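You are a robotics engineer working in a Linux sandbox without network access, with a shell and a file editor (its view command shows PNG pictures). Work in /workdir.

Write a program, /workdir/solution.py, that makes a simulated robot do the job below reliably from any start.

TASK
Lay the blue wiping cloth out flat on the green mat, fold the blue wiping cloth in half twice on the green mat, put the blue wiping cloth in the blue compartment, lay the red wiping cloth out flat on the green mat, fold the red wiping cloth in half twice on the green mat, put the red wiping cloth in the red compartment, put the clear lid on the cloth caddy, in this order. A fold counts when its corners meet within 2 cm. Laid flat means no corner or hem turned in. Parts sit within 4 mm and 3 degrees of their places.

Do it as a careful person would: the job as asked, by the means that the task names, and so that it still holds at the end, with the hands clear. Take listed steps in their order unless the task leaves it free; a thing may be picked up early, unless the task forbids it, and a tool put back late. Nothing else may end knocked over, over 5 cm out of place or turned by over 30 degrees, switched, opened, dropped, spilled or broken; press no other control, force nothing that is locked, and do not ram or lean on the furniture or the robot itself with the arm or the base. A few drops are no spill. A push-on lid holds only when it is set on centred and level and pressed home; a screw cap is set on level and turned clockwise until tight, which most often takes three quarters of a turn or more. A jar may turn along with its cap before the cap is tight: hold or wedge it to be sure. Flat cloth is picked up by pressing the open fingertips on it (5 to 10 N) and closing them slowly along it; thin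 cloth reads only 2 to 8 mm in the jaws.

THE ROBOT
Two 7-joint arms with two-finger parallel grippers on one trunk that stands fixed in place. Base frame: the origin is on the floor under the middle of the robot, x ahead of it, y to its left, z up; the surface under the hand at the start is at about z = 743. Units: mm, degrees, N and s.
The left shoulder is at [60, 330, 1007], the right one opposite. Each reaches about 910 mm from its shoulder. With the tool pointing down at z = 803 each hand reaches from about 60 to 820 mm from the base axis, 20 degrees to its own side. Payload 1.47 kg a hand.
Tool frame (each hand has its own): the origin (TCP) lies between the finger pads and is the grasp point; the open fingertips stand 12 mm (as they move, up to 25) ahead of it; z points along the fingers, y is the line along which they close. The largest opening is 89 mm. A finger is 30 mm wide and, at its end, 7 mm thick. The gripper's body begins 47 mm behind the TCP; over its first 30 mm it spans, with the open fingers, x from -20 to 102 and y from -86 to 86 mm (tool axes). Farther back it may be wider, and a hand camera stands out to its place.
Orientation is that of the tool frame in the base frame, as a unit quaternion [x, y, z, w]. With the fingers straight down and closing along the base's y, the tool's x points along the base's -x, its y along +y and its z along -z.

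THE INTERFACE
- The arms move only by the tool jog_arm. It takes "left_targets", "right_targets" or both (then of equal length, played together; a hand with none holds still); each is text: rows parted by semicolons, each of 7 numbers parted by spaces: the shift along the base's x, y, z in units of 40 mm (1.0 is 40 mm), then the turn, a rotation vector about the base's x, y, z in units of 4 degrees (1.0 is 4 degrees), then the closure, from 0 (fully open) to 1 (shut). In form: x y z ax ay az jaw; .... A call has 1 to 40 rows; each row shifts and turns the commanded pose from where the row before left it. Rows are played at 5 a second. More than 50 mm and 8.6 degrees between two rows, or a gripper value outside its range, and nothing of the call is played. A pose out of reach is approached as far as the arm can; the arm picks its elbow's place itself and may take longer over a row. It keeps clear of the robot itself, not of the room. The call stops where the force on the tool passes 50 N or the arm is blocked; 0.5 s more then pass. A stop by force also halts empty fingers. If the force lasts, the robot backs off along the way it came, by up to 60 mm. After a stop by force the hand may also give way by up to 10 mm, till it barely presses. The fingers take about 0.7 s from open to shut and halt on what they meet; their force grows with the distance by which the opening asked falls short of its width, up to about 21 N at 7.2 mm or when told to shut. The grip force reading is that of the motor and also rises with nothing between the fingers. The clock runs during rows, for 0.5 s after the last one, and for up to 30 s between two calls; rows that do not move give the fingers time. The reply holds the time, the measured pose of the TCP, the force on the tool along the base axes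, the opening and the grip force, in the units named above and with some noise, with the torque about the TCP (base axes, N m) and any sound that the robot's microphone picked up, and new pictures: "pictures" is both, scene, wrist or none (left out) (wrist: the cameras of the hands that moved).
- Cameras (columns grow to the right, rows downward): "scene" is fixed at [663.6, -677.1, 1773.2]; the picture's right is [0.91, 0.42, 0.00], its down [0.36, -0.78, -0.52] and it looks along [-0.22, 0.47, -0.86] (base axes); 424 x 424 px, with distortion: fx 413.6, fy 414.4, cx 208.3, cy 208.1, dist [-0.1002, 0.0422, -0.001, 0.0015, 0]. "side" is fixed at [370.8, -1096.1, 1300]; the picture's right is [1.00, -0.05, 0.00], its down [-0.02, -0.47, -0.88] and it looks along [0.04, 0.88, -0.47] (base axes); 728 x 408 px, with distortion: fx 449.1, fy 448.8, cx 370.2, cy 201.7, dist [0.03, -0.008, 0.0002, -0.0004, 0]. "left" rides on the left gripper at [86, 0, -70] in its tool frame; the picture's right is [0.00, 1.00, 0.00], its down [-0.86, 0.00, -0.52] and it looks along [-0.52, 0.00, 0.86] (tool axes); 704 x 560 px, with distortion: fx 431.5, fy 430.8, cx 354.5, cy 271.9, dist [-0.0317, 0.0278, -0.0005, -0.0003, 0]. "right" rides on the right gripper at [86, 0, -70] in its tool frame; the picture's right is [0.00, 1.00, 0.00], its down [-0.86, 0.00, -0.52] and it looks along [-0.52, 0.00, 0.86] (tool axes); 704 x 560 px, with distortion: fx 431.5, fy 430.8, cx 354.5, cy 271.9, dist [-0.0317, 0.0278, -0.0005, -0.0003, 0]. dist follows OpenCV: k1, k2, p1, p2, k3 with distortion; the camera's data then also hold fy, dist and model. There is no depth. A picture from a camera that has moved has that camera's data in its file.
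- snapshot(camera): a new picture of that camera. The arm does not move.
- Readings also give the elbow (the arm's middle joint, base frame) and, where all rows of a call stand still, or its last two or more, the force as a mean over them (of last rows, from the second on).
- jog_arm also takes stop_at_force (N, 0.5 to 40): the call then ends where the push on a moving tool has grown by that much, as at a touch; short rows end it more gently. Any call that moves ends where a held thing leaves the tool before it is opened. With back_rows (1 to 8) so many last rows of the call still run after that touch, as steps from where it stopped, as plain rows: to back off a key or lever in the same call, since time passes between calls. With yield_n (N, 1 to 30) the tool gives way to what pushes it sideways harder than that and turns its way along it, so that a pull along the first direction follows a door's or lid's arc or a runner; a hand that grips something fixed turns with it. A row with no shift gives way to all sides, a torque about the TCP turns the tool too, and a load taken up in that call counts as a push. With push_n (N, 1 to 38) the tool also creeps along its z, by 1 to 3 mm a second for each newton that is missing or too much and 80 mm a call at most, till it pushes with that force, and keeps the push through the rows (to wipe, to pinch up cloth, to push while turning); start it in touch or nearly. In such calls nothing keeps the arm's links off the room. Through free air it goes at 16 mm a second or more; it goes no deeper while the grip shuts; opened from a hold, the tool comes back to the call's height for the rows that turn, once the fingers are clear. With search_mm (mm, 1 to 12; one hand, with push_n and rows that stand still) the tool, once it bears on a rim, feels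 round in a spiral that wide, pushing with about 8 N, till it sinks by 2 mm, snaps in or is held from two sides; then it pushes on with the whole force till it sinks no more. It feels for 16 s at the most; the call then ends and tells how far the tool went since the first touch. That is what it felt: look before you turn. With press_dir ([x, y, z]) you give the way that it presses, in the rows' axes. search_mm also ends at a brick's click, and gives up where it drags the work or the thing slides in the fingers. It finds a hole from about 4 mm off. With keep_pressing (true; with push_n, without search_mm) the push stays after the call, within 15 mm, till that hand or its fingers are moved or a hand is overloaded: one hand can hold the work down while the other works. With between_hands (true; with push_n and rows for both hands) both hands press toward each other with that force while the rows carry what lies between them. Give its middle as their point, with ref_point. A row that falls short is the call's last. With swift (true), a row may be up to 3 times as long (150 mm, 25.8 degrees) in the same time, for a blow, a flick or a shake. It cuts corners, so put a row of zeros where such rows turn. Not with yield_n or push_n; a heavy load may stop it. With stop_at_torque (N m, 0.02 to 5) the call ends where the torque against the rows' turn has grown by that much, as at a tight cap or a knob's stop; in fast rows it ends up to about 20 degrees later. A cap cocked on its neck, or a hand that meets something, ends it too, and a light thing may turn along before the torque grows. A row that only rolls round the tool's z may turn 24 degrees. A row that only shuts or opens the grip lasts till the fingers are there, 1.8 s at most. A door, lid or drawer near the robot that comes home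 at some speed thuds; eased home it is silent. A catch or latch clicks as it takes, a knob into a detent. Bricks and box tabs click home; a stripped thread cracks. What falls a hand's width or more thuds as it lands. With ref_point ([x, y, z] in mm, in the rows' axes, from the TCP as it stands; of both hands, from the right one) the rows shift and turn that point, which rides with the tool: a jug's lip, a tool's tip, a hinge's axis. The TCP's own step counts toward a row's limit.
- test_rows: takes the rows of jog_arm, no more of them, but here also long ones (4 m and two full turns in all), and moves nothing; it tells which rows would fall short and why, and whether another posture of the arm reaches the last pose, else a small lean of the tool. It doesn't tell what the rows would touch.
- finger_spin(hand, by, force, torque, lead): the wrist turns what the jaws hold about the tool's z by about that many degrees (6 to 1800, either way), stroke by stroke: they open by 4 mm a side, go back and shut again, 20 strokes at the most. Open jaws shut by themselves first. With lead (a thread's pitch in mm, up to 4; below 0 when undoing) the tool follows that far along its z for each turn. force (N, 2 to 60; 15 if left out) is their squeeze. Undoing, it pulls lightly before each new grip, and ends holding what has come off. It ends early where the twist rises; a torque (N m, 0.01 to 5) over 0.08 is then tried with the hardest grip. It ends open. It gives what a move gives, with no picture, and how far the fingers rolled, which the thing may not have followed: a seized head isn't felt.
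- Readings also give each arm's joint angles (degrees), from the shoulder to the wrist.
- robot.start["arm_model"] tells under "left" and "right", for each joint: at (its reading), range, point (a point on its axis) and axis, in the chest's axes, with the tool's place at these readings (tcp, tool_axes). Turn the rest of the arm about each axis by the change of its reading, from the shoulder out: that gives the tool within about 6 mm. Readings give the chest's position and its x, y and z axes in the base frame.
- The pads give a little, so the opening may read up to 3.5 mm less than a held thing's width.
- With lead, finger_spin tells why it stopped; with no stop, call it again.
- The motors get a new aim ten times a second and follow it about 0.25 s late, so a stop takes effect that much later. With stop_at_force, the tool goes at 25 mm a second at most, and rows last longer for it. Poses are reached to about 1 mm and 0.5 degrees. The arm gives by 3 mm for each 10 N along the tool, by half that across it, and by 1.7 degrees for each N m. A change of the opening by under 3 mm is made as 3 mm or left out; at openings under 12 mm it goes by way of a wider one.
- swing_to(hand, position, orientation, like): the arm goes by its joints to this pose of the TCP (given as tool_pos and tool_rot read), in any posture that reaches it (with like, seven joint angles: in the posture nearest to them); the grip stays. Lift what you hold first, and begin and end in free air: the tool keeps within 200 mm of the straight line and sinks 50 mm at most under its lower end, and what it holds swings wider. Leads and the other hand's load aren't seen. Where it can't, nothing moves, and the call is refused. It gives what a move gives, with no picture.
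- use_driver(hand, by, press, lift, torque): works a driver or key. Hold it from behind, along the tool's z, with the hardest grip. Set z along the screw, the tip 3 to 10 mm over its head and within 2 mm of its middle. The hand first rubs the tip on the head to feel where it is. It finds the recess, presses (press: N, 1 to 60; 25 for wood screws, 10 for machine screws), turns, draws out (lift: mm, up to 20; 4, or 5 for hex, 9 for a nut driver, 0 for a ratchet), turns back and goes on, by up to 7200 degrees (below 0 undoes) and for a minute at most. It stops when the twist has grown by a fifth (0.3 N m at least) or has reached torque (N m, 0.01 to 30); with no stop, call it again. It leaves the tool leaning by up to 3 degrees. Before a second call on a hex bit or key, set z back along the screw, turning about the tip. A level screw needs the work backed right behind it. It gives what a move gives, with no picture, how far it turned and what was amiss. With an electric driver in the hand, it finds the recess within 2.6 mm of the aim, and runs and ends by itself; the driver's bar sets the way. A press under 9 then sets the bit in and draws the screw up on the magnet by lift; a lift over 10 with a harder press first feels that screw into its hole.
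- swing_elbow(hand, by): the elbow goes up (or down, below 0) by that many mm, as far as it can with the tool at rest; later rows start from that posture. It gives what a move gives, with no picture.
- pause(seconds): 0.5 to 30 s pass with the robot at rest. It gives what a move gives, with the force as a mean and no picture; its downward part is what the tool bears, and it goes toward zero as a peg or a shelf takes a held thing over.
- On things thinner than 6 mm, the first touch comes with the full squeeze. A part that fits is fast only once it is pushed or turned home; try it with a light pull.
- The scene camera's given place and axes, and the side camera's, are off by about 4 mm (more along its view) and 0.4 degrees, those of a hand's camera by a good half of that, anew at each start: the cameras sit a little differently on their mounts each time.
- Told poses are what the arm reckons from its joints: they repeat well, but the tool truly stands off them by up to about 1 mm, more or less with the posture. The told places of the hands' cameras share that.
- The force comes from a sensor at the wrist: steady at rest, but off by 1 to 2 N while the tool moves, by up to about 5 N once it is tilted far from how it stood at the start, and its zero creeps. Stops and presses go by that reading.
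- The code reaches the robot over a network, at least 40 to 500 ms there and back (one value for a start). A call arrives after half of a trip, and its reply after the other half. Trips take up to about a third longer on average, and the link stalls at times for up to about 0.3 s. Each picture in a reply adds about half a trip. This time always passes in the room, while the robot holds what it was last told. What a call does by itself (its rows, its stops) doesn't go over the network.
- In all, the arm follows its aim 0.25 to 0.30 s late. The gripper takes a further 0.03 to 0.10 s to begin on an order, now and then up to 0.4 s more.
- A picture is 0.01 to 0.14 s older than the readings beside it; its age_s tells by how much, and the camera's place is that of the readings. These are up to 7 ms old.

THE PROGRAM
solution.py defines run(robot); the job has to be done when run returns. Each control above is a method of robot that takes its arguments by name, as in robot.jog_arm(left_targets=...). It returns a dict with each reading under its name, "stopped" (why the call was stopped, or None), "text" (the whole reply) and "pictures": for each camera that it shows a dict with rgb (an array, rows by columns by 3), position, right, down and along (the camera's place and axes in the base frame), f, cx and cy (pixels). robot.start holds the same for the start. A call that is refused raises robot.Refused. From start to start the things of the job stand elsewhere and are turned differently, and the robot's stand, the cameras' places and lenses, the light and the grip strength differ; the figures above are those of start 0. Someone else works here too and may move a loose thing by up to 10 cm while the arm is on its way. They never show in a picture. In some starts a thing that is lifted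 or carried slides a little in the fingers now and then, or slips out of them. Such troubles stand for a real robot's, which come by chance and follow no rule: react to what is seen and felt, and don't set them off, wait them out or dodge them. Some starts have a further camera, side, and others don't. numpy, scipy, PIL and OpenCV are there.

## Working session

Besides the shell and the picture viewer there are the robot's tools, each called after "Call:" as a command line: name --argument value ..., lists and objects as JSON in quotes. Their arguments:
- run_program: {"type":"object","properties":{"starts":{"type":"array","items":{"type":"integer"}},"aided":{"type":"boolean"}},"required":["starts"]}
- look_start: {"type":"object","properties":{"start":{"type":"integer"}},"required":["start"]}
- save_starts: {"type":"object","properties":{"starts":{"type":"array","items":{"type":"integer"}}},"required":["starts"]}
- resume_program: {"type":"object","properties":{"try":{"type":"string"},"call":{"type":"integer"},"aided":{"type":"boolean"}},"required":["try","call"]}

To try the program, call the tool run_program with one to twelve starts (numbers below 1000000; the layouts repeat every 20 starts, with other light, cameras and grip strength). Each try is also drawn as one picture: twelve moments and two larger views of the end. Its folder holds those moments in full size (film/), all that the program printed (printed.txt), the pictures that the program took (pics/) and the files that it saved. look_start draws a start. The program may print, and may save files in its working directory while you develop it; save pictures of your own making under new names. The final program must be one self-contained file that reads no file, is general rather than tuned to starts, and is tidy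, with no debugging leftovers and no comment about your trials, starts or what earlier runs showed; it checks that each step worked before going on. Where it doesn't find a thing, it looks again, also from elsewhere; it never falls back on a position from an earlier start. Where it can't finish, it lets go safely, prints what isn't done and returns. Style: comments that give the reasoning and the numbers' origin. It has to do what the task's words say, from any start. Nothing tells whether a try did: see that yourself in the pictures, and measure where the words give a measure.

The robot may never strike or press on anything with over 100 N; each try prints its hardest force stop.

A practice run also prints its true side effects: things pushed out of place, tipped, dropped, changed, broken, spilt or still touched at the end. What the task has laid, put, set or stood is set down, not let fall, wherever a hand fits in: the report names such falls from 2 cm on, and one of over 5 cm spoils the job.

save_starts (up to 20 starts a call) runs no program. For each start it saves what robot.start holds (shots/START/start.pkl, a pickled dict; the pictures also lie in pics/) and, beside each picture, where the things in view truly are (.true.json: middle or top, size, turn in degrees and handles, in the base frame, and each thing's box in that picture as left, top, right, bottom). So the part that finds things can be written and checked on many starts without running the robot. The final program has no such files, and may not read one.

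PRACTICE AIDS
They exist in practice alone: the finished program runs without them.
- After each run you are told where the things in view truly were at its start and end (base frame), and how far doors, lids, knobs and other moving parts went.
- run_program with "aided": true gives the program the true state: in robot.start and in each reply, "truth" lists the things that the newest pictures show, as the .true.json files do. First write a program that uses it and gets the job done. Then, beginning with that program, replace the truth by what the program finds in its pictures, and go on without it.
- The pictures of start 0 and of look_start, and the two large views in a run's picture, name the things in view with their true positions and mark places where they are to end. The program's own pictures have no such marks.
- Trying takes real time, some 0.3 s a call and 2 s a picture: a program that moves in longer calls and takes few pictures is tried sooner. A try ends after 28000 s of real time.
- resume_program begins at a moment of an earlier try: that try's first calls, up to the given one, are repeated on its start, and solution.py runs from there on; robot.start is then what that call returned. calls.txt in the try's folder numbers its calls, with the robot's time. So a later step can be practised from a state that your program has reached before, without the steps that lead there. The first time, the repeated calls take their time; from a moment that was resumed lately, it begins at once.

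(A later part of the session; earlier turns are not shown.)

```bash
cd /workdir && cat dev/queue.txt && cat dev/x9.py && wc -l src/*.py && ls runs | tail -5
```

```text
spress=8
def K(arms): return own(arms)
def sweep(self, holds, inward, deep, press):
    arms, opening, heights = self.arms, deep + V["off"], []
    side = {h: roll_for(yaw, -inward, 1.0) for h, (_, yaw, _) in holds.items()}
    for roll, floor in ((0.0, MAT_Z + 1.5), (8.0, MAT_Z - 1.5)):
        poses = {h: changed(pose(edge + (deep - opening / 2) * inward, floor, yaw, opening, pitch), roll=side[h] * roll)
                 for h, (edge, yaw, pitch) in holds.items()}
        self.touch(poses, 4.0)
        heights.append({h: (arms.tip(h) - tip_shortfall(opening) * arms.axes(h)[:, 2])[2] - arms.dip(h, p) for h, p in poses.items()})
    print('     heights', [{h: round(z - MAT_Z, 1) for h, z in q.items()} for q in heights])
    ways = {h: [] for h in holds}
    for h, (edge, yaw, pitch) in holds.items():
        stack = np.clip(heights[0][h] - heights[1][h], 1.5, 8.0)
        for k, w in enumerate([opening, opening, *np.linspace(opening, 13, int(opening / 6))[1:], 0, 0, 0]):
            roll = side[h] * np.degrees(np.arcsin((stack + V["bite"]) / (max(w, 20.0) + 5)))
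            axes = orientation(yaw, pitch, roll)
            jaw = axes[:, 1] * np.sign(axes[:2, 1] @ inward)
            z = heights[1][h] + stack + 15 * abs(axes[2, 0]) - GIVE * press
            tip = [*(edge + deep * inward), z] - w / 2 * jaw + tip_shortfall(w) * axes[:, 2]
            ways[h].append(changed(pose(tip, tip[2], yaw + 0.6 * (k % 2), w, pitch), roll=roll))
    arms.move({h: w[:6] for h, w in ways.items()}); say(arms, '   part', [ints(arms.force(h)) for h in holds])
    arms.move({h: w[6:] for h, w in ways.items()})
def run(robot):
    job, arms, hands = begin(robot, error=E17)
    V.update(deep=61, off=5, bite=0.5, spress=6, least=1.8, nin=20, fin=18, fpitch=-17, npitch=-17, h1=100, crest=30.4, slack=0, over=2, lean=0, land=6, lean1=30, lean2=30, stop=2, leave=[(4, 2, 0.5), (10, 12, 0), (12, 45, 0)]); variant()
    try:
        strip = job.find_cloth('blue'); ends = strip.square()   # near left, far left, far right, near right
        inward = unit(ends[3] - ends[0] + ends[2] - ends[1]); line = unit(ends[1] - ends[0])
        far, near = HANDS if job.mat[1] > 20 else HANDS[::-1]
        say(arms, 'strip', ints(ends))
        P = {near: V['npitch'], far: V['fpitch']}
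        sweep(hands, {near: (ends[0] + V['nin'] * line, yaw_along(near, -line), P[near]), far: (ends[1] - V['fin'] * line, yaw_along(far, line), P[far])}, inward, V['deep'], V['spress'])
        say(arms, 'scooped', _tips(arms_of(arms)))
        arms.shift(HANDS, (0, 0, 12), roll=0.0, hold=1)
        peek(arms, 'held')
        if arms.width(near) < 3.4 and 'dry' not in os.getcwd():
            arms.shift(HANDS, (0, 0, 40), hold=1); peek(arms, 'lift', [near]); return
        span = length((arms.pose[far] - arms.pose[near])[:2]); dz = 0
        drop = 274 - 2 * V['crest'] + 6
        pts = ramp(drop, 14, 3.0)[:4]; pts.append((pts[-1][0] + 30, 22.0))
        turn_y = job.mat[1] - 115; x = job.middle[0]
        def at(h, y, z, lean=0.0, w=0.0, fixed=-1):
            "pad edge of the finger on side `fixed` (y) at y, z; lean > 0: the hand leans toward +y"
            s = 1 if h == far else -1; yaw = yaw_along(h, (s, 0))
            p = changed(pose((x + span / 2 * s, y), MAT_Z + z, yaw, w, P[h]), roll=roll_for(yaw, (0, 1), lean))
            axes = orientation(*p[3:6]); jaw = axes[:, 1] * np.sign(axes[1, 1])
            return changed(p, -fixed * w / 2 * jaw + (tip_shortfall(w) if w else 0) * axes[:, 2] + [0, 0, 15 * abs(axes[2, 0]) + 7 * abs(axes[2, 1])])
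        y0 = turn_y + pts[-1][0]; L = V['lean1']
        arms.move({h: [changed(arms.pose[h], (0, -30, 110)), at(h, y0, pts[0][1] + CLEAR - 4)] for h in HANDS}, 36.0, hold=3)
        say(arms, 'hang', _tips(arms_of(arms)))
        arms.move({h: [at(h, y0 - u, z - 4) for u, z in pts] + [at(h, turn_y - 12, 3, -L)] for h in HANDS}, 28.0)
        say(arms, 'full', _tips(arms_of(arms)))
        yc = turn_y - 12
        arms.move({h: [at(h, yc - u, 3 + up, -L + 0.6 * (i % 2), w) for i, (u, up, w) in enumerate(((0, 0, 13), (2, 0, 25), (10, 0, 36), (24, 4, 44), (36, 16, 50), (38, 50, 50)))] for h in HANDS})
        yc -= 28; L = V['lean2']
        arms.move({h: at(h, yc + 46, 50, L, 60, 1) for h in HANDS})
        peek(arms, 'free')
        arms.move({h: [at(h, yc + 46, 4, L, 60, 1), at(h, yc + V['stop'], 4, L, 60, 1)] for h in HANDS}, 14.0)
        peek(arms, 'under')
        arms.move({h: [at(h, yc + V['stop'], 4, L + 0.6 * (i % 2), w, 1) for i, w in enumerate((48, 36, 24, 13, 0, 0, 0))] for h in HANDS})
        peek(arms, 'through')
        k = K(arms); B = k[np.argsort(k[:, 1])[2:]].mean(0)
        fold = B[1] - 137; R = 137 - V['crest'] + V['slack']
        arc = [(fold + R * np.cos(np.radians(a)) , 8 + R * np.sin(np.radians(a))) for a in (160, 140, 115, 90, 65, 40)]
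        arms.move({h: [at(h, y, z, L * (1 - i / 5)) for i, (y, z) in enumerate(arc)] for h in HANDS}, 24.0)
        far_peek(arms, 'arc', near, [x, B[1] - 60, MAT_Z])
        k = K(arms); B = k[np.argsort(k[:, 2])[:2]].mean(0); T = k[np.argsort(k[:, 2])[2:]].mean(0); x += B[0] - T[0]
        y = B[1] - V['crest'] + V['over']; L = V['lean']; z = V['land']
        arms.move({h: [at(h, y - 6, 28, L), at(h, y, z, L)] for h in HANDS}, 16.0)
        say(arms, 'laid', _tips(arms_of(arms)))
        arms.move({h: [at(h, y + u, z + up, L + 0.6 * (i % 2), w) for i, (u, up, w) in enumerate(((0, 1, 13), (0, 2, 26), (0, 3, 40), (8, 8, 40), (22, 16, 40), (30, 60, 40)))] for h in HANDS})
        peek(arms, 'off')
        top(job, 'end')
    except Exception: fail()
  332 src/a_motion.py
  351 src/b_vision.py
  198 src/c_cloth.py
  666 src/d_job.py
 1547 total
055_start6
055_start8
056_start17
057_start17
058_start17
```

Call:
resume_program --try "028_start17" --call 57 --aided true

```text
start 17: the program ran to its end; ended at 199 s after 33 calls; force stops 0; side effects: none; picture: runs/059_start17/film.png
truly, at the start (base frame, mm): blue wiping cloth middle [405.0, 321.0, 760.0], its own corners [[373.0, 414.0, 741.0], [381.0, 323.0, 741.0], [357.0, 247.0, 753.0], [505.0, 359.0, 742.0]], 28% lying open; green mat top [489.0, 95.0, 743.0], turned -90.0 degrees; blue compartment top [394.0, -210.0, 744.0], turned -90.0 degrees; red wiping cloth middle [690.0, 369.0, 758.0], its own corners [[601.0, 394.0, 756.0], [668.0, 355.0, 741.0], [662.0, 307.0, 744.0], [713.0, 466.0, 741.0]], 24% lying open; red compartment top [575.0, -210.0, 744.0], turned -90.0 degrees; clear lid middle [540.0, -446.0, 758.0], turned 99.0 degrees; cloth caddy middle [484.0, -210.0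, 765.0], turned -90.0 degrees
truly, at the end (base frame, mm): blue wiping cloth middle [450.0, 44.0, 750.0], its own corners [[389.0, 141.0, 744.0], [390.0, 144.0, 750.0], [403.0, 129.0, 748.0], [402.0, -116.0, 760.0]], 37% lying open; green mat top [489.0, 95.0, 743.0], turned -90.0 degrees; blue compartment top [393.0, -220.0, 744.0], turned -89.0 degrees; red wiping cloth middle [690.0, 369.0, 758.0], its own corners [[601.0, 394.0, 756.0], [668.0, 355.0, 741.0], [662.0, 307.0, 744.0], [713.0, 466.0, 741.0]], 24% lying open; red compartment top [574.0, -216.0, 744.0], turned -89.0 degrees; clear lid middle [540.0, -446.0, 758.0], turned 99.0 degrees; cloth caddy middle [484.0, -218.0, 765.0], turned -89.0 degrees
```

```bash
cd /workdir && cat runs/059_start17/log.txt; ls runs/059_start17
```

```text
clock 12:46:30
VARIANT spress=8
147s pic 1 right 388,-51,6 385,-51,1 384,222,1 384,221,3 0.5
     seen sides [135, 275, 137, 270] cut 5 dent 4 skew -5 area 0.480 at [454, 87] +0
147s strip [[384, 222], [522, 225], [523, -49], [387, -51]] 388,-51,6 385,-51,1 384,222,1 384,221,3 0.5
     heights [{'right': np.float64(1.3), 'left': np.float64(0.6)}, {'right': np.float64(-1.0), 'left': np.float64(-0.5)}]
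165s    part [[0, 2, 5], [1, 5, 8]] 391,-47,6 387,-48,1 386,205,1 386,204,11 0.49
167s scooped l(505,164,4)w4.4 r(404,161,5)w6.1 388,-50,6 384,-51,1 389,162,1 386,163,7 0.41
168s held l(503,163,14)w4.4 r(404,161,14)w4.8 384,-48,6 380,-49,1 388,162,11 386,162,17 0.41
172s hang l(526,316,247)w4.4 r(426,316,247)w4.8 405,315,27 402,318,23 411,317,243 409,316,248 0.05
178s full l(527,-31,10)w4.4 r(426,-30,10)w4.4 402,178,1 406,186,7 412,-30,9 409,-32,14 0.42
184s free  402,178,1 406,186,7 410,-13,6 407,-32,6 0.45
186s under  382,143,1 385,150,7 411,-57,3 409,-71,6 0.46
189s through l(526,-58,11)w0.0 r(427,-57,12)w1.7 382,142,1 385,149,7 415,-63,2 409,-70,3 0.45
193s arc l(525,89,81)w0.0 r(427,91,81)w1.7 382,140,1 383,145,7 415,93,69 415,-124,12 0.4
195s laid l(493,114,10)w0.0 r(395,115,13)w1.7 384,143,1 385,148,6 384,116,2 405,-116,17 0.38
197s off  389,141,1 390,144,7 403,129,5 402,-116,17 0.37
SHORT {'right': ([395, 164, 950, 0, -17, 1, 40], [394, 164, 892, -360, -17, 1, 40], [72, 71, -66, 24, -132, -87, 48])} [[270, 445, 1184], [194, -75, 1082]]
                ~~~~~^^^^^^^^^^^^^^^^^^^^^
  File "solution.py", line 239, in move
    raise FellShort("an arm fell short of its way")
<run_path>.FellShort: an arm fell short of its way
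calls.txt
crops.png
film
film.png
k_01.pkl
log.txt
pics
printed.txt
solution.py
times.txt
```

View /workdir/runs/059_start17/crops.png

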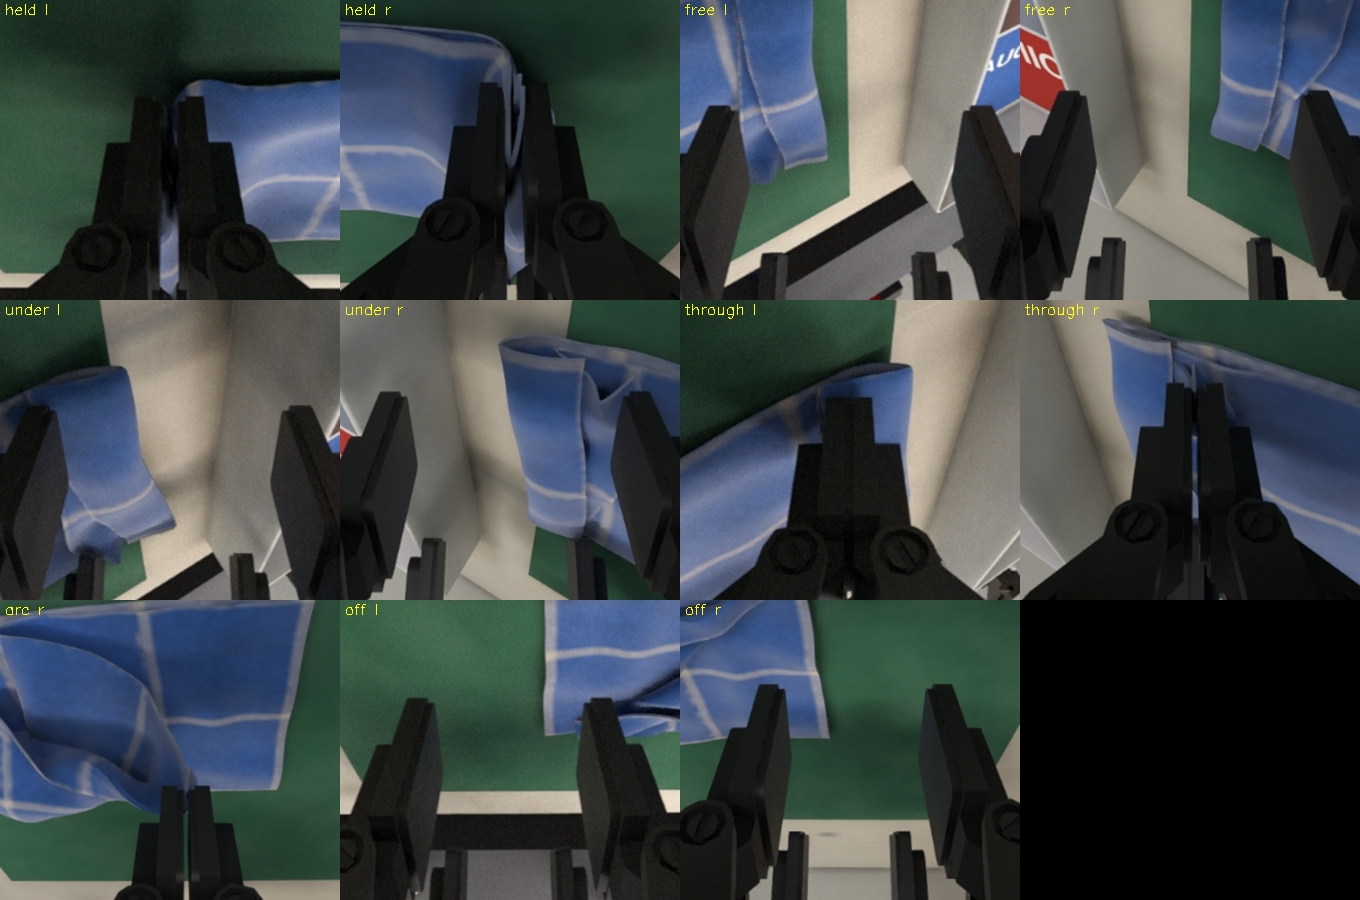

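```bash
cd /workdir && cat src/a_motion.py src/c_cloth.py
```

```text
"""Lay out, fold twice and stow two wiping cloths, then put the lid on their caddy.

Units are mm, degrees and N, in the base frame. A pose is
[x, y, z of the shut fingertips, yaw, pitch, roll, opening].
"""
import cv2
import numpy as np
from scipy.ndimage import map_coordinates
from scipy.spatial.transform import Rotation

HANDS = ("left", "right")
OTHER = {"left": "right", "right": "left"}
OUTWARD = {"left": 1.0, "right": -1.0}
MAT_Z = 743.0       # top of the mat, as the task gives it
TABLE_Z = 740.0     # the mat is 3 mm thick
TRAVEL_Z = 840.0    # clears the caddy's rim (50 mm) and a crumpled cloth (60 mm)
TIP = 24.5          # shut fingertips ahead of the TCP
CAMERA = np.array([86.0, 0.0, -70.0 - TIP])  # hand camera from the fingertips, tool axes
LOOK_PITCH = 31.2   # the camera leans by this much, so this pitch points it straight down
REACH = 632.0       # shoulder to wrist: the links add up to 649, less a margin
GIVE = 0.33         # mm that the arm gives along the tool for each N
# Yaws that joint 7 allows (its range is 350 degrees, the middle is not at yaw 0).
YAW_RANGE = {"left": (-15.0, 300.0), "right": (-300.0, 15.0)}
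# Side by side the hands point their cameras the same way: facing cameras would meet.
PAIR_YAW = {"left": 90.0, "right": -270.0}
# Joint angles of either arm with its elbow up, well inside all limits (the arms are mirror images).
EASY_POSTURE = [45.0, -40.0, -35.0, 138.0, -22.0, 78.0, -158.0]


class Trouble(Exception):
    """A step did not work; the caller lets go, looks again and starts it anew."""


class FellShort(Trouble):
    """An arm met a joint's limit or its own body."""


# ---------------------------------------------------------------- geometry

def unit(v):
    v = np.asarray(v, float)
    return v / max(np.linalg.norm(v), 1e-9)


def length(v):
    return float(np.linalg.norm(v))


def across(v):
    """v turned by 90 degrees in the table's plane."""
    return np.array([-v[1], v[0]])


def heading(turn):
    return np.array([np.cos(np.radians(turn)), np.sin(np.radians(turn))])


def pose(xy, z, yaw, opening=0.0, pitch=0.0):
    return np.array([xy[0], xy[1], z, yaw, pitch, 0.0, opening], float)


def changed(p, by=(0, 0, 0), **fields):
    p = np.array(p, float)
    for name, value in fields.items():
        p[("x", "y", "z", "yaw", "pitch", "roll", "opening").index(name)] = value
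    p[:3] += by
    return p


FINGERS_DOWN = np.diag([-1.0, 1.0, -1.0])


def orientation(yaw, pitch, roll):
    """The roll is about a level line and the pitch about the jaws' own axis, so a held ridge stays level."""
    return FINGERS_DOWN @ Rotation.from_euler("ZXY", [-yaw, roll, pitch], degrees=True).as_matrix()


def yaw_for(hand, ridge, near):
    """The yaw next to `near` that lays the fingers' width along the line `ridge`."""
    low, high = YAW_RANGE[hand]
    yaws = np.degrees(np.arctan2(ridge[1], ridge[0])) + 180.0 * np.arange(-3, 4)
    yaws = yaws[(yaws >= low) & (yaws <= high)]
    return float(yaws[np.argmin(abs(yaws - near))])


def tip_shortfall(opening):
    """How far open fingertips stand behind shut ones: they swing on 55 mm links."""
    return TIP + 30.0 - np.sqrt(55.0 ** 2 - (opening / 2 - 9.0) ** 2)


def hand_balls(tcp, axes, opening):
    """The hand as balls (centres, radii): fingers, body, camera, its strut, box, wrist."""
    half = opening / 2
    balls = np.array([
        [0, half + 6, 5, 19], [0, -half - 6, 5, 19], [0, half + 22, -40, 22],
        [0, -half - 22, -40, 22], [0, 22, -70, 40], [0, -22, -70, 40], [0, 0, -125, 52],
        [88, 0, -78, 22], [58, 0, -105, 14], [-48, 0, -95, 27], [0, 0, -185, 46],
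        [0, 0, -245, 52], [0, 0, -280, 52]], float)
    return tcp + balls[:, :3] @ axes.T, balls[:, 3]


# ---------------------------------------------------------------- motion

class Arms:
    """Turns poses into jog rows and keeps the two hands off each other."""

    def __init__(self, robot):
        self.robot = robot
        self.reading = dict(robot.start)
        self.shoulder = {h: np.array([60.0, 330.0 * s, 1007.0]) for h, s in zip(HANDS, (1, -1))}
        self.pose, self.aim = {}, {}
        self.camera_error = {h: np.zeros(2) for h in HANDS}  # along the picture's right and down
        for hand in HANDS:
            width = self.width(hand)
            self.pose[hand] = pose((0, 0), 0, 0, width if width > 12 else 0.0)
            self.resync(hand)

    def width(self, hand):
        return self.reading[hand + "_grip_width"]

    def force(self, hand):
        return np.array(self.reading[hand + "_contact_force"], float)

    def axes(self, hand):
        return Rotation.from_quat(self.reading[hand + "_tool_rot"]).as_matrix()

    def tip(self, hand):
        return np.array(self.reading[hand + "_tool_pos"]) + TIP * self.axes(hand)[:, 2]

    def resync(self, hand):
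        """After a stop the rows go on from where the hand is, not from where it was sent."""
        axes, force, p = self.axes(hand), self.force(hand), self.pose[hand]
        p[:3] = self.tip(hand) - GIVE / 2 * (force + axes[:, 2] * (force @ axes[:, 2]))
        turn, p[5], p[4] = Rotation.from_matrix(FINGERS_DOWN @ axes).as_euler("ZXY", degrees=True)
        # Joint 7 reads about -135 at yaw 0; that tells which full turn the yaw is in.
        rough = OUTWARD[hand] * (self.reading[hand + "_joint angles"][6] + 135.0)
        p[3] = rough + (-turn - rough + 180) % 360 - 180
        self.aim[hand] = (p[:3] - TIP * axes[:, 2], axes)

    def stretch_of(self, hand, tip, axes):
        """Shoulder to wrist. The wrist lies 247 behind the TCP and 76 off the tool's axis."""
        v = self.shoulder[hand] - (tip - (TIP + 247.0) * axes[:, 2])
        along = v @ axes[:, 2]
        return np.hypot(along, np.sqrt(max(v @ v - along ** 2, 0.0)) - 76.0)

    def reaches(self, hand, xy):
        """Whether the hand gets to the table there with its fingers straight down."""
        away = length(np.asarray(xy) - self.shoulder[hand][:2])
        return away > 170 and self.stretch_of(hand, np.array([*xy, MAT_Z]), FINGERS_DOWN) <= REACH

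    def frame(self, hand, p):
        """TCP and axes of a pose. Beyond the reach, the fingers lean outward to get there."""
        axes = orientation(*p[3:6])
        if self.stretch_of(hand, p[:3], axes) > REACH:
            hinge = np.cross(unit([*(p[:2] - self.shoulder[hand][:2]), 0]), [0, 0, 1])
            low, high = 0.0, np.radians(50)
            for _ in range(9):
                lean = (low + high) / 2
                leant = Rotation.from_rotvec(hinge * lean).as_matrix() @ axes
                low, high = (lean, high) if self.stretch_of(hand, p[:3], leant) > REACH else (low, lean)
            axes = leant
        return p[:3] - TIP * axes[:, 2], axes

    def dip(self, hand, p):
        """How far the lowest corner of leaning fingertips (30 by 5 mm) lies under their middle."""
        return float(abs(self.frame(hand, p)[1][2, :2]) @ [15, p[6] / 2 + 5])

    def gap(self, poses):
        """Free space between the hands; a hand that is not named stays where it is."""
        both = {**self.pose, **poses}
        (a, ra), (b, rb) = (hand_balls(*self.frame(h, both[h]), both[h][6]) for h in HANDS)
        return float((np.linalg.norm(a[:, None] - b, axis=2) - ra[:, None] - rb).min())

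    def plan(self, ways, step, hold):
        """Rows (one pose for each hand) through the waypoints, `step` mm apart at most."""
        ways = {h: np.atleast_2d(np.array(w, float)) for h, w in ways.items()}
        rows, at = [], {h: self.pose[h] for h in ways}
        for i in range(max(map(len, ways.values()))):
            to = {h: w[min(i, len(w) - 1)] for h, w in ways.items()}
            count = 1
            for h in ways:
                lean = [Rotation.from_matrix(self.frame(h, p)[1] @ orientation(*p[3:6]).T)
                        for p in (at[h], to[h])]
                turn = length((to[h] - at[h])[3:6]) + 1.5 * np.degrees((lean[0] * lean[1].inv()).magnitude())
                # A row may be 50 mm and 8.6 degrees long.
                count = max(count, length((to[h] - at[h])[:3]) / step, turn / 8.0)
            count = int(np.ceil(count - 1e-6))
            rows += [{h: at[h] + (to[h] - at[h]) * k / count for h in ways} for k in range(1, count + 1)]
            at = to
        return rows + [at] * hold

    def is_clear(self, rows):
        limit = min(6.0, self.gap({}) - 1.0)
        return all(self.gap(row) >= limit for row in rows)

    def jog_rows(self, rows):
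        """Rows as numbers for jog_arm, with the frames they lead to; long ones are split."""
        out, aim = [], dict(self.aim)
        for row in rows:
            goal = {h: self.frame(h, p) for h, p in row.items()}
            steps = {h: (tcp - aim[h][0], Rotation.from_matrix(axes @ aim[h][1].T).as_rotvec(degrees=True))
                     for h, (tcp, axes) in goal.items()}
            parts = int(max(max(length(s) / 49.5, length(t) / 8.5) for s, t in steps.values())) + 1
            numbers = {h: [*(s / 40 / parts), *(t / 4 / parts), np.clip(1 - row[h][6] / 89, 0, 1)]
                       for h, (s, t) in steps.items()}
            for k in range(1, parts + 1):
                frames = {h: (aim[h][0] + s * k / parts,
                              Rotation.from_rotvec(t * k / parts, degrees=True).as_matrix() @ aim[h][1])
                          for h, (s, t) in steps.items()}
                out.append((row, numbers, frames))
            aim.update(goal)
        return out

    def move(self, ways, step=44.0, hold=0, **options):
        """Play the waypoints of one hand or both. Returns whether a touch ended the call."""
        rows = self.plan(ways, step, hold)
        if not self.is_clear(rows):
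            raise Trouble("the hands would touch each other")
        rows = self.jog_rows(rows)
        for first in range(0, len(rows), 40):
            part = rows[first:first + 40]
            targets = {h + "_targets": ";".join(" ".join("%.5f" % v for v in numbers[h])
                                                for _, numbers, _ in part) for h in ways}
            reply = self.robot.jog_arm(**targets, **options)
            self.reading.update(reply)
            astray = False
            for h in ways:
                self.pose[h], self.aim[h] = part[-1][0][h].copy(), part[-1][2][h]
                turned = np.degrees(Rotation.from_matrix(self.axes(h) @ self.aim[h][1].T).magnitude())
                off = length(self.tip(h) - self.pose[h][:3]) - GIVE * length(self.force(h))
                if reply["stopped"] or off > 6 or turned > 4 or "push_n" in options:
                    self.resync(h)
                    astray = astray or off > 15 or turned > 20
            if reply["stopped"] and "stop_at_force" in options:
                return True
            if reply["stopped"]:
                raise Trouble(reply["stopped"])
            if astray:
                raise FellShort("an arm fell short of its way")
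        return False

    def shift(self, hands, by=(0, 0, 0), step=44.0, hold=0, **fields):
        self.move({h: changed(self.pose[h], by, **fields) for h in hands}, step, hold)

    def spin(self, hand, yaw):
        """Turn an empty upright hand on the spot: rows that only roll may be 24 degrees."""
        p = self.pose[hand]
        count = int(abs(yaw - p[3]) / 23) + 1
        rows = [{hand: changed(p, yaw=y)} for y in np.linspace(p[3], yaw, count + 1)[1:]]
        upright = self.aim[hand][1][2, 2] < -0.9999 and self.frame(hand, p)[1][2, 2] < -0.9999
        if upright and self.is_clear(rows):
            row = "0 0 0 0 0 %.5f %.5f" % ((yaw - p[3]) / count / 4, np.clip(1 - p[6] / 89, 0, 1))
            turn = Rotation.from_euler("z", yaw - p[3], degrees=True).as_matrix()
            self.reading.update(self.robot.jog_arm(**{hand + "_targets": ";".join([row] * count)}))
            self.pose[hand], self.aim[hand] = rows[-1][hand], (self.aim[hand][0], turn @ self.aim[hand][1])
            if self.reading["stopped"] or length(self.axes(hand) - self.aim[hand][1]) > 0.1:
                self.resync(hand)

    def raise_elbows(self, hands=HANDS):
        """To spare a far turned wrist an arm drops its elbow inward, into the other arm's way."""
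        for hand in hands:
            self.reading.update(self.robot.swing_elbow(hand=hand, by=250.0))

    def wound_up(self, hand):
        """Whether the arm has drifted toward the limits of its shoulder, upper arm, forearm or wrist."""
        joints = self.reading[hand + "_joint angles"]
        return abs(joints[0]) > 152 or abs(joints[2]) > 163 or abs(joints[4]) > 100 or joints[5] < 0

    def unwind(self, hand):
        """Swing a hand to its own side, into an easy posture, and no lower than it is."""
        if self.pose[hand][2] < 940:
            self.shift([hand], z=950.0)
        place = [380.0, 330.0 * OUTWARD[hand], max(1010.0, float(self.pose[hand][2]) + TIP)]
        try:
            self.reading.update(self.robot.swing_to(
                hand=hand, position=place, orientation=[0.0, 1.0, 0.0, 0.0], like=EASY_POSTURE))
        except self.robot.Refused:
            self.raise_elbows([hand])
        self.resync(hand)

    def travel(self, goals):
        """Take empty hands to their goals; an arm that falls short tries on in another posture."""
        for attempt in range(3):
            for h in goals:
                if attempt == 2 or self.wound_up(h):
                    self.unwind(h)
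            try:
                return self.travel_once(goals)
            except FellShort:
                if attempt == 2:
                    raise
                self.raise_elbows()

    def travel_once(self, goals):
        """Go over everything on the table, or straight if the goal is close by."""
        low = [h for h in goals if self.pose[h][2] < TRAVEL_Z - 15]
        if low and any(abs(goals[h][3] - self.pose[h][3]) > 110 for h in low):
            self.shift(low, z=TRAVEL_Z)
        for h, goal in goals.items():
            if abs(goal[3] - self.pose[h][3]) > 110:
                self.spin(h, goal[3])

        def way(h):
            here, goal = self.pose[h], goals[h]
            if length((goal - here)[:4]) < 25:
                return [goal]
            points = [changed(here, z=TRAVEL_Z)] if here[2] < TRAVEL_Z - 15 else []
            return points + ([changed(goal, z=TRAVEL_Z)] if goal[2] < TRAVEL_Z - 15 else []) + [goal]

        if self.is_clear(self.plan({h: way(h) for h in goals}, 46.0, 0)):
            self.move({h: way(h) for h in goals}, 46.0)
            return
        # One after the other, beginning with the hand that has its way free.
        for h in sorted(goals, key=lambda h: not self.is_clear(self.plan({h: way(h)}, 46.0, 0))):
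            self.move({h: way(h)}, 46.0)

    def picture(self, camera):
        reply = self.robot.snapshot(camera=camera)
        self.reading.update(reply)
        shot = dict(reply["pictures"][camera])
        if camera in HANDS:
            shot["hand"] = (self.tip(camera), self.axes(camera), self.width(camera))
            shot["position"] = shot["position"] - self.camera_error[camera] @ [shot["right"], shot["down"]]
        return shot


def look_pose(xy, height, yaw):
    """Puts the hand's camera `height` over xy, looking straight down past open fingers."""
    # The fingers stand in one side of the picture; the shift moves xy away from them.
    xy = np.asarray(xy) + 0.09 * height * np.array([np.cos(np.radians(yaw)), np.sin(np.radians(yaw))])
    tip = np.array([*xy, MAT_Z + height]) - orientation(yaw, LOOK_PITCH, 0) @ CAMERA
    return pose(tip, tip[2], yaw, 89.0, LOOK_PITCH)


# ---------------------------------------------------------------- handling cloth

HELD = 1.0          # shut jaws read 0, a pinch of cloth 1.5 or more
DOUBLE = 3.5        # one layer reads 3.2 at most, two mostly read 3.6 or more
JAMMED = 8.5        # more than four layers read: the cloth stands crosswise between the jaws
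CLEAR = 14.0        # a hem is carried this much over a ramp's top: dragged the wrong way, it would tuck


def yaw_along(hand, way):
    """The yaw that puts the camera on the side `way`, or the nearest that the wrist allows."""
    low, high = YAW_RANGE[hand]
    middle = (low + high) / 2
    yaw = np.degrees(np.arctan2(-way[1], -way[0]))
    return float(np.clip(middle + (yaw - middle + 180) % 360 - 180, low, high))


def ramp(drop, doubt, shallow=4.0):
    """Travel and height of a hand that lays down a cloth that hangs by drop +- doubt.

    A hem tucks under if the cloth is stood on it. So the way falls by only 1 in `shallow`
    while the hem may be touching down. It never gets steeper than 1 in 1, for then the
    hand would pay out more cloth than it covers ground, and that makes a pleat.
    """
    rod = drop - doubt
    points = [(0.0, drop + doubt)]
    for z, run in ((rod - 6, shallow), (0.8 * rod - 5, 2.0), (35.0, 1.0), (30.0, 3.0)):
        points.append((points[-1][0] + run * (points[-1][1] - z), z))
    return points


def roll_for(yaw, way, lean):
    """The roll that makes the fingertips trail by `lean` when the hand goes along `way`."""
    return lean * np.sign(np.array([-np.sin(np.radians(yaw)), np.cos(np.radians(yaw))]) @ way)


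class Handling:
    """What the hands can do with a cloth: pinch, hang, stretch, lay down, let go."""

    def __init__(self, arms):
        self.arms = arms

    def touch(self, poses, press):
        """Set the fingertips down on the cloth; returns poses that push by `press`."""
        arms, down = self.arms, {}
        for h, p in poses.items():
            # Fingertips on cloth stand 2 mm over what it lies on.
            down[h] = changed(p, (0, 0, 2 + arms.dip(h, p) - tip_shortfall(p[6]) - GIVE * press))
        arms.travel({h: changed(p, (0, 0, 14 + GIVE * press)) for h, p in down.items()})
        zero = {h: arms.force(h)[2] for h in poses}
        for _ in range(7):
            arms.move(down, 8.0, hold=1)
            push = {h: arms.force(h)[2] - zero[h] for h in poses}
            down = {h: changed(down[h], (0, 0, GIVE * (f - press) - 0.7 * (f < 1))) for h, f in push.items()}
            if all(max(1.0, 0.8 * press - 1.5) <= f <= press + 6 for h, f in push.items()):
                return down
        raise Trouble("the fingertips do not come to rest on the cloth")

    def closing(self, p, pace):
        """Poses that shut the fingers by `pace` mm a row, with their tips at one height.

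        Openings under 12 mm go by way of a wider one, so the steps end at 13. The slight
        turns keep the rows at their pace: a row that only shuts waits for the fingers.
        """
        along = orientation(*p[3:6])[:, 2]
        widths = [*np.linspace(p[6], 13, int(p[6] / pace)), 0, 0, 0]
        return [changed(p, (tip_shortfall(w) - tip_shortfall(p[6])) * along, opening=w, yaw=p[3] + 0.6 * (k % 2))
                for k, w in enumerate(widths, 1)]

    def pinch(self, holds, opening=36.0, press=4.0, floor=MAT_Z, pace=9.0):
        """Press the open fingertips on the cloth, close them along it, and lift a little.

        A narrow, light pinch takes the top layer alone; by a fold, a firm one takes both.
        """
        poses = {h: pose(xy, floor, yaw, opening) for h, (xy, yaw) in holds.items()}
        ways = {h: self.closing(p, pace) for h, p in self.touch(poses, press).items()}
        self.arms.move({h: way + [changed(way[-1], (0, 0, up)) for up in (8, 20)] for h, way in ways.items()})

    def pinch_top(self, holds, inward, press, floor):
        """Pinch the top layer alone: after a miss or a double pinch a hand tries farther `inward`."""
        for tries_left in (2, 1, 0):
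            self.pinch(holds, press=press, floor=floor)
            widths = {h: self.arms.width(h) for h in holds if not HELD <= self.arms.width(h) < DOUBLE}
            if not widths or not tries_left:
                break
            self.let_go(widths, 10.0)
            holds = {h: (holds[h][0] + inward[h], holds[h][1]) for h in widths}
            press = 8.0 if min(widths.values()) < HELD else 2.5
        self.check_holds(inward)

    def scoop(self, hand, edge, inward, yaw):
        """Take all layers of a fold: one fingertip stands on the stack, the other sweeps the fold up to it."""
        arms, deep, opening = self.arms, V["deep"], V["deep"] + V["off"]
        anchor, side = edge + deep * inward, roll_for(yaw, -inward, 1.0)
        # Level fingers feel the stack with the inner tip; rolled ones feel the mat with the outer tip.
        heights = []
        for roll, floor in ((0.0, MAT_Z + 3.5), (12.0, MAT_Z - 1.5)):
            p = changed(pose(anchor - opening / 2 * inward, floor, yaw, opening), roll=side * roll)
            self.touch({hand: p}, 4.0)
            heights.append(arms.tip(hand)[2] + tip_shortfall(opening) - arms.dip(hand, p))
        stack = np.clip(heights[0] - heights[1], V.get("least", 3.0), 8.0)
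        way = []
        for k, w in enumerate([opening, opening, *np.linspace(opening, 13, 7)[1:], 0, 0, 0]):
            # The roll grows as the jaws close, which keeps the sweeping tip down on the mat.
            roll = side * np.degrees(np.arcsin((stack + V["bite"]) / (max(w, 20.0) + 5)))
            axes = orientation(yaw, 0.0, roll)
            jaw = axes[:, 1] * np.sign(axes[:2, 1] @ inward)
            tip = [*anchor, heights[1] + stack - GIVE * V["spress"]] - w / 2 * jaw + tip_shortfall(w) * axes[:, 2]
            way.append(changed(pose(tip, tip[2], yaw + 0.6 * (k % 2), w), roll=roll))
        arms.move({hand: way})
        print("     scoop", np.round(np.array(heights) - MAT_Z, 1), arms.width(hand), arms.force(hand))

    def stroke(self, hand, xy, yaw, opening, by, press):
        """Draw the fingertips a little way over a stack: its top goes with them, its bottom stays."""
        p = self.touch({hand: pose(xy, MAT_Z + 3.5, yaw, opening)}, press)[hand]
        end = changed(p, (*by, 0))
        self.arms.move({hand: [end, end, changed(end, (0, 0, 8))]}, 4.0)
        self.arms.shift([hand], (0, 0, 60))

    def check_holds(self, hands):
        for h in hands:
            if self.arms.width(h) < HELD:
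                raise Trouble("the %s hand holds no cloth" % h)

    def let_go(self, hands, rise=90.0):
        """Open where the hands are; rise slowly until the fingers are off the cloth."""
        self.arms.move({h: [changed(self.arms.pose[h], (0, 0, up), opening=40.0)
                            for up in (1, 2, 10, rise)] for h in hands})

    def smooth_out(self, hand, opening):
        """Undo a pinch where it was made: the fingertips press on the cloth as they open."""
        p = changed(self.arms.pose[hand], z=MAT_Z + 2, pitch=0.0)
        way = [changed(p, (0, 0, 8)), p] + [changed(p, (0, 0, -tip_shortfall(w)), opening=w, yaw=p[3] + 0.6 * (k % 2))
                                            for k, w in enumerate(np.linspace(13, opening, 7))]
        self.arms.move({hand: way + [changed(way[-1], (0, 0, up)) for up in (0, 8, 90)]})

    def spread(self, hands, way):
        """Undo a pinch at a hem: open while pressing, and draw the hem out along `way`."""
        ways = {}
        for h in hands:
            p = self.arms.pose[h]
            p = changed(p, z=MAT_Z + 2 + self.arms.dip(h, p) - GIVE * 5)
            # The rear finger all but stands on the cloth, while the front one takes the hem along.
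            ways[h] = [p] + [changed(p, (*((w / 2 + 8 * w / 44) * np.asarray(way)), -tip_shortfall(w)), opening=w)
                             for w in (13.0, 21.0, 29.0, 37.0, 44.0, 44.0)]
            ways[h] += [changed(ways[h][-1], (0, 0, up)) for up in (8, 90)]
        self.arms.move(ways)

    def slip_off(self, hands, way):
        """Let go of a fold with leaning fingers: forward first, or they would flick it back."""
        self.arms.move({h: [changed(self.arms.pose[h], (*(u * np.asarray(way)), up), opening=18.0)
                            for u, up in ((1, 1), (3, 2), (14, 5), (30, 14), (36, 80))] for h in hands})

    def stretch(self, most):
        """Part the hands until the cloth is taut, or to `most`; returns how far apart they may stay."""
        arms = self.arms
        line = (arms.pose["left"] - arms.pose["right"])[:2]
        if length(line) > most - 10:
            return length(line)
        part = (most - length(line)) / 2 * unit(line)
        taut = arms.move({h: changed(arms.pose[h], (*(OUTWARD[h] * part), 15)) for h in HANDS}, 3.7, stop_at_force=3.5)
        self.check_holds(HANDS)
        # A stop comes 0.25 s late, which is about 4 mm for each hand.
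        return length((arms.pose["left"] - arms.pose["right"])[:2]) - 8 * taut

    def carry_pair(self, middle, z, span, yaws=None, lean=0.0):
        """Lift a cloth by both hands, `span` apart, to hang along y.

        The hands turn with the line between them, unless their yaws are given.
        """
        arms = self.arms
        left, right = arms.pose["left"][:2], arms.pose["right"][:2]
        here, turn = (left + right) / 2, np.arctan2(*(left - right))
        yaws = yaws or {h: arms.pose[h][3] + np.degrees(turn) for h in HANDS}
        # A camera between the hands needs 200 mm of span and two need 240; else their hands lean apart.
        inward = [h for h in HANDS if abs(yaws[h]) < 180]
        pitch = {h: np.clip(0.6 * (160 + 40 * len(inward) - span), 0, 28) * (h in inward) for h in HANDS}
        ways = {h: [] for h in HANDS}
        for part, rise in ((0.0, 0.08), (0.2, 0.6), (0.45, 0.92), (0.75, 1.0), (1.0, 1.0)):
            line = np.array([np.sin(turn * (1 - part)), np.cos(turn * (1 - part))])
            for h in HANDS:
                p = arms.pose[h]
                to = pose(here + part * (middle - here) + OUTWARD[h] * span / 2 * line, p[2] + rise * (z - p[2]),
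                          p[3] + part * (yaws[h] - p[3]), 0.0, min(1.0, 0.5 + rise) * pitch[h])
                ways[h].append(changed(to, roll=part * roll_for(yaws[h], (1, 0), lean)))
        arms.move(ways, 46.0, hold=2)
        self.check_holds(HANDS)

    def lay(self, hands, way, points, land=2.0, step=28.0, back=12.0):
        """Draw a hanging cloth down along `way` by a ramp of (travel, height) points."""
        arms, way = self.arms, np.asarray(way, float)
        # Going back while landing leaves slack, so that the held part is not pulled under.
        end = points[-1][0]
        points = [*points, (end - back / 3, 22), (end - back * 2 / 3, 16), (end - back, land + 2), (end - back, land)]
        ways = {h: [changed(arms.pose[h], (*(u * way), 0), z=MAT_Z + z) for u, z in points] for h in hands}
        arms.move({h: [changed(p, (0, 0, arms.dip(h, ways[h][-1]))) for p in ways[h]] for h in hands}, step)
        self.check_holds(hands)
```

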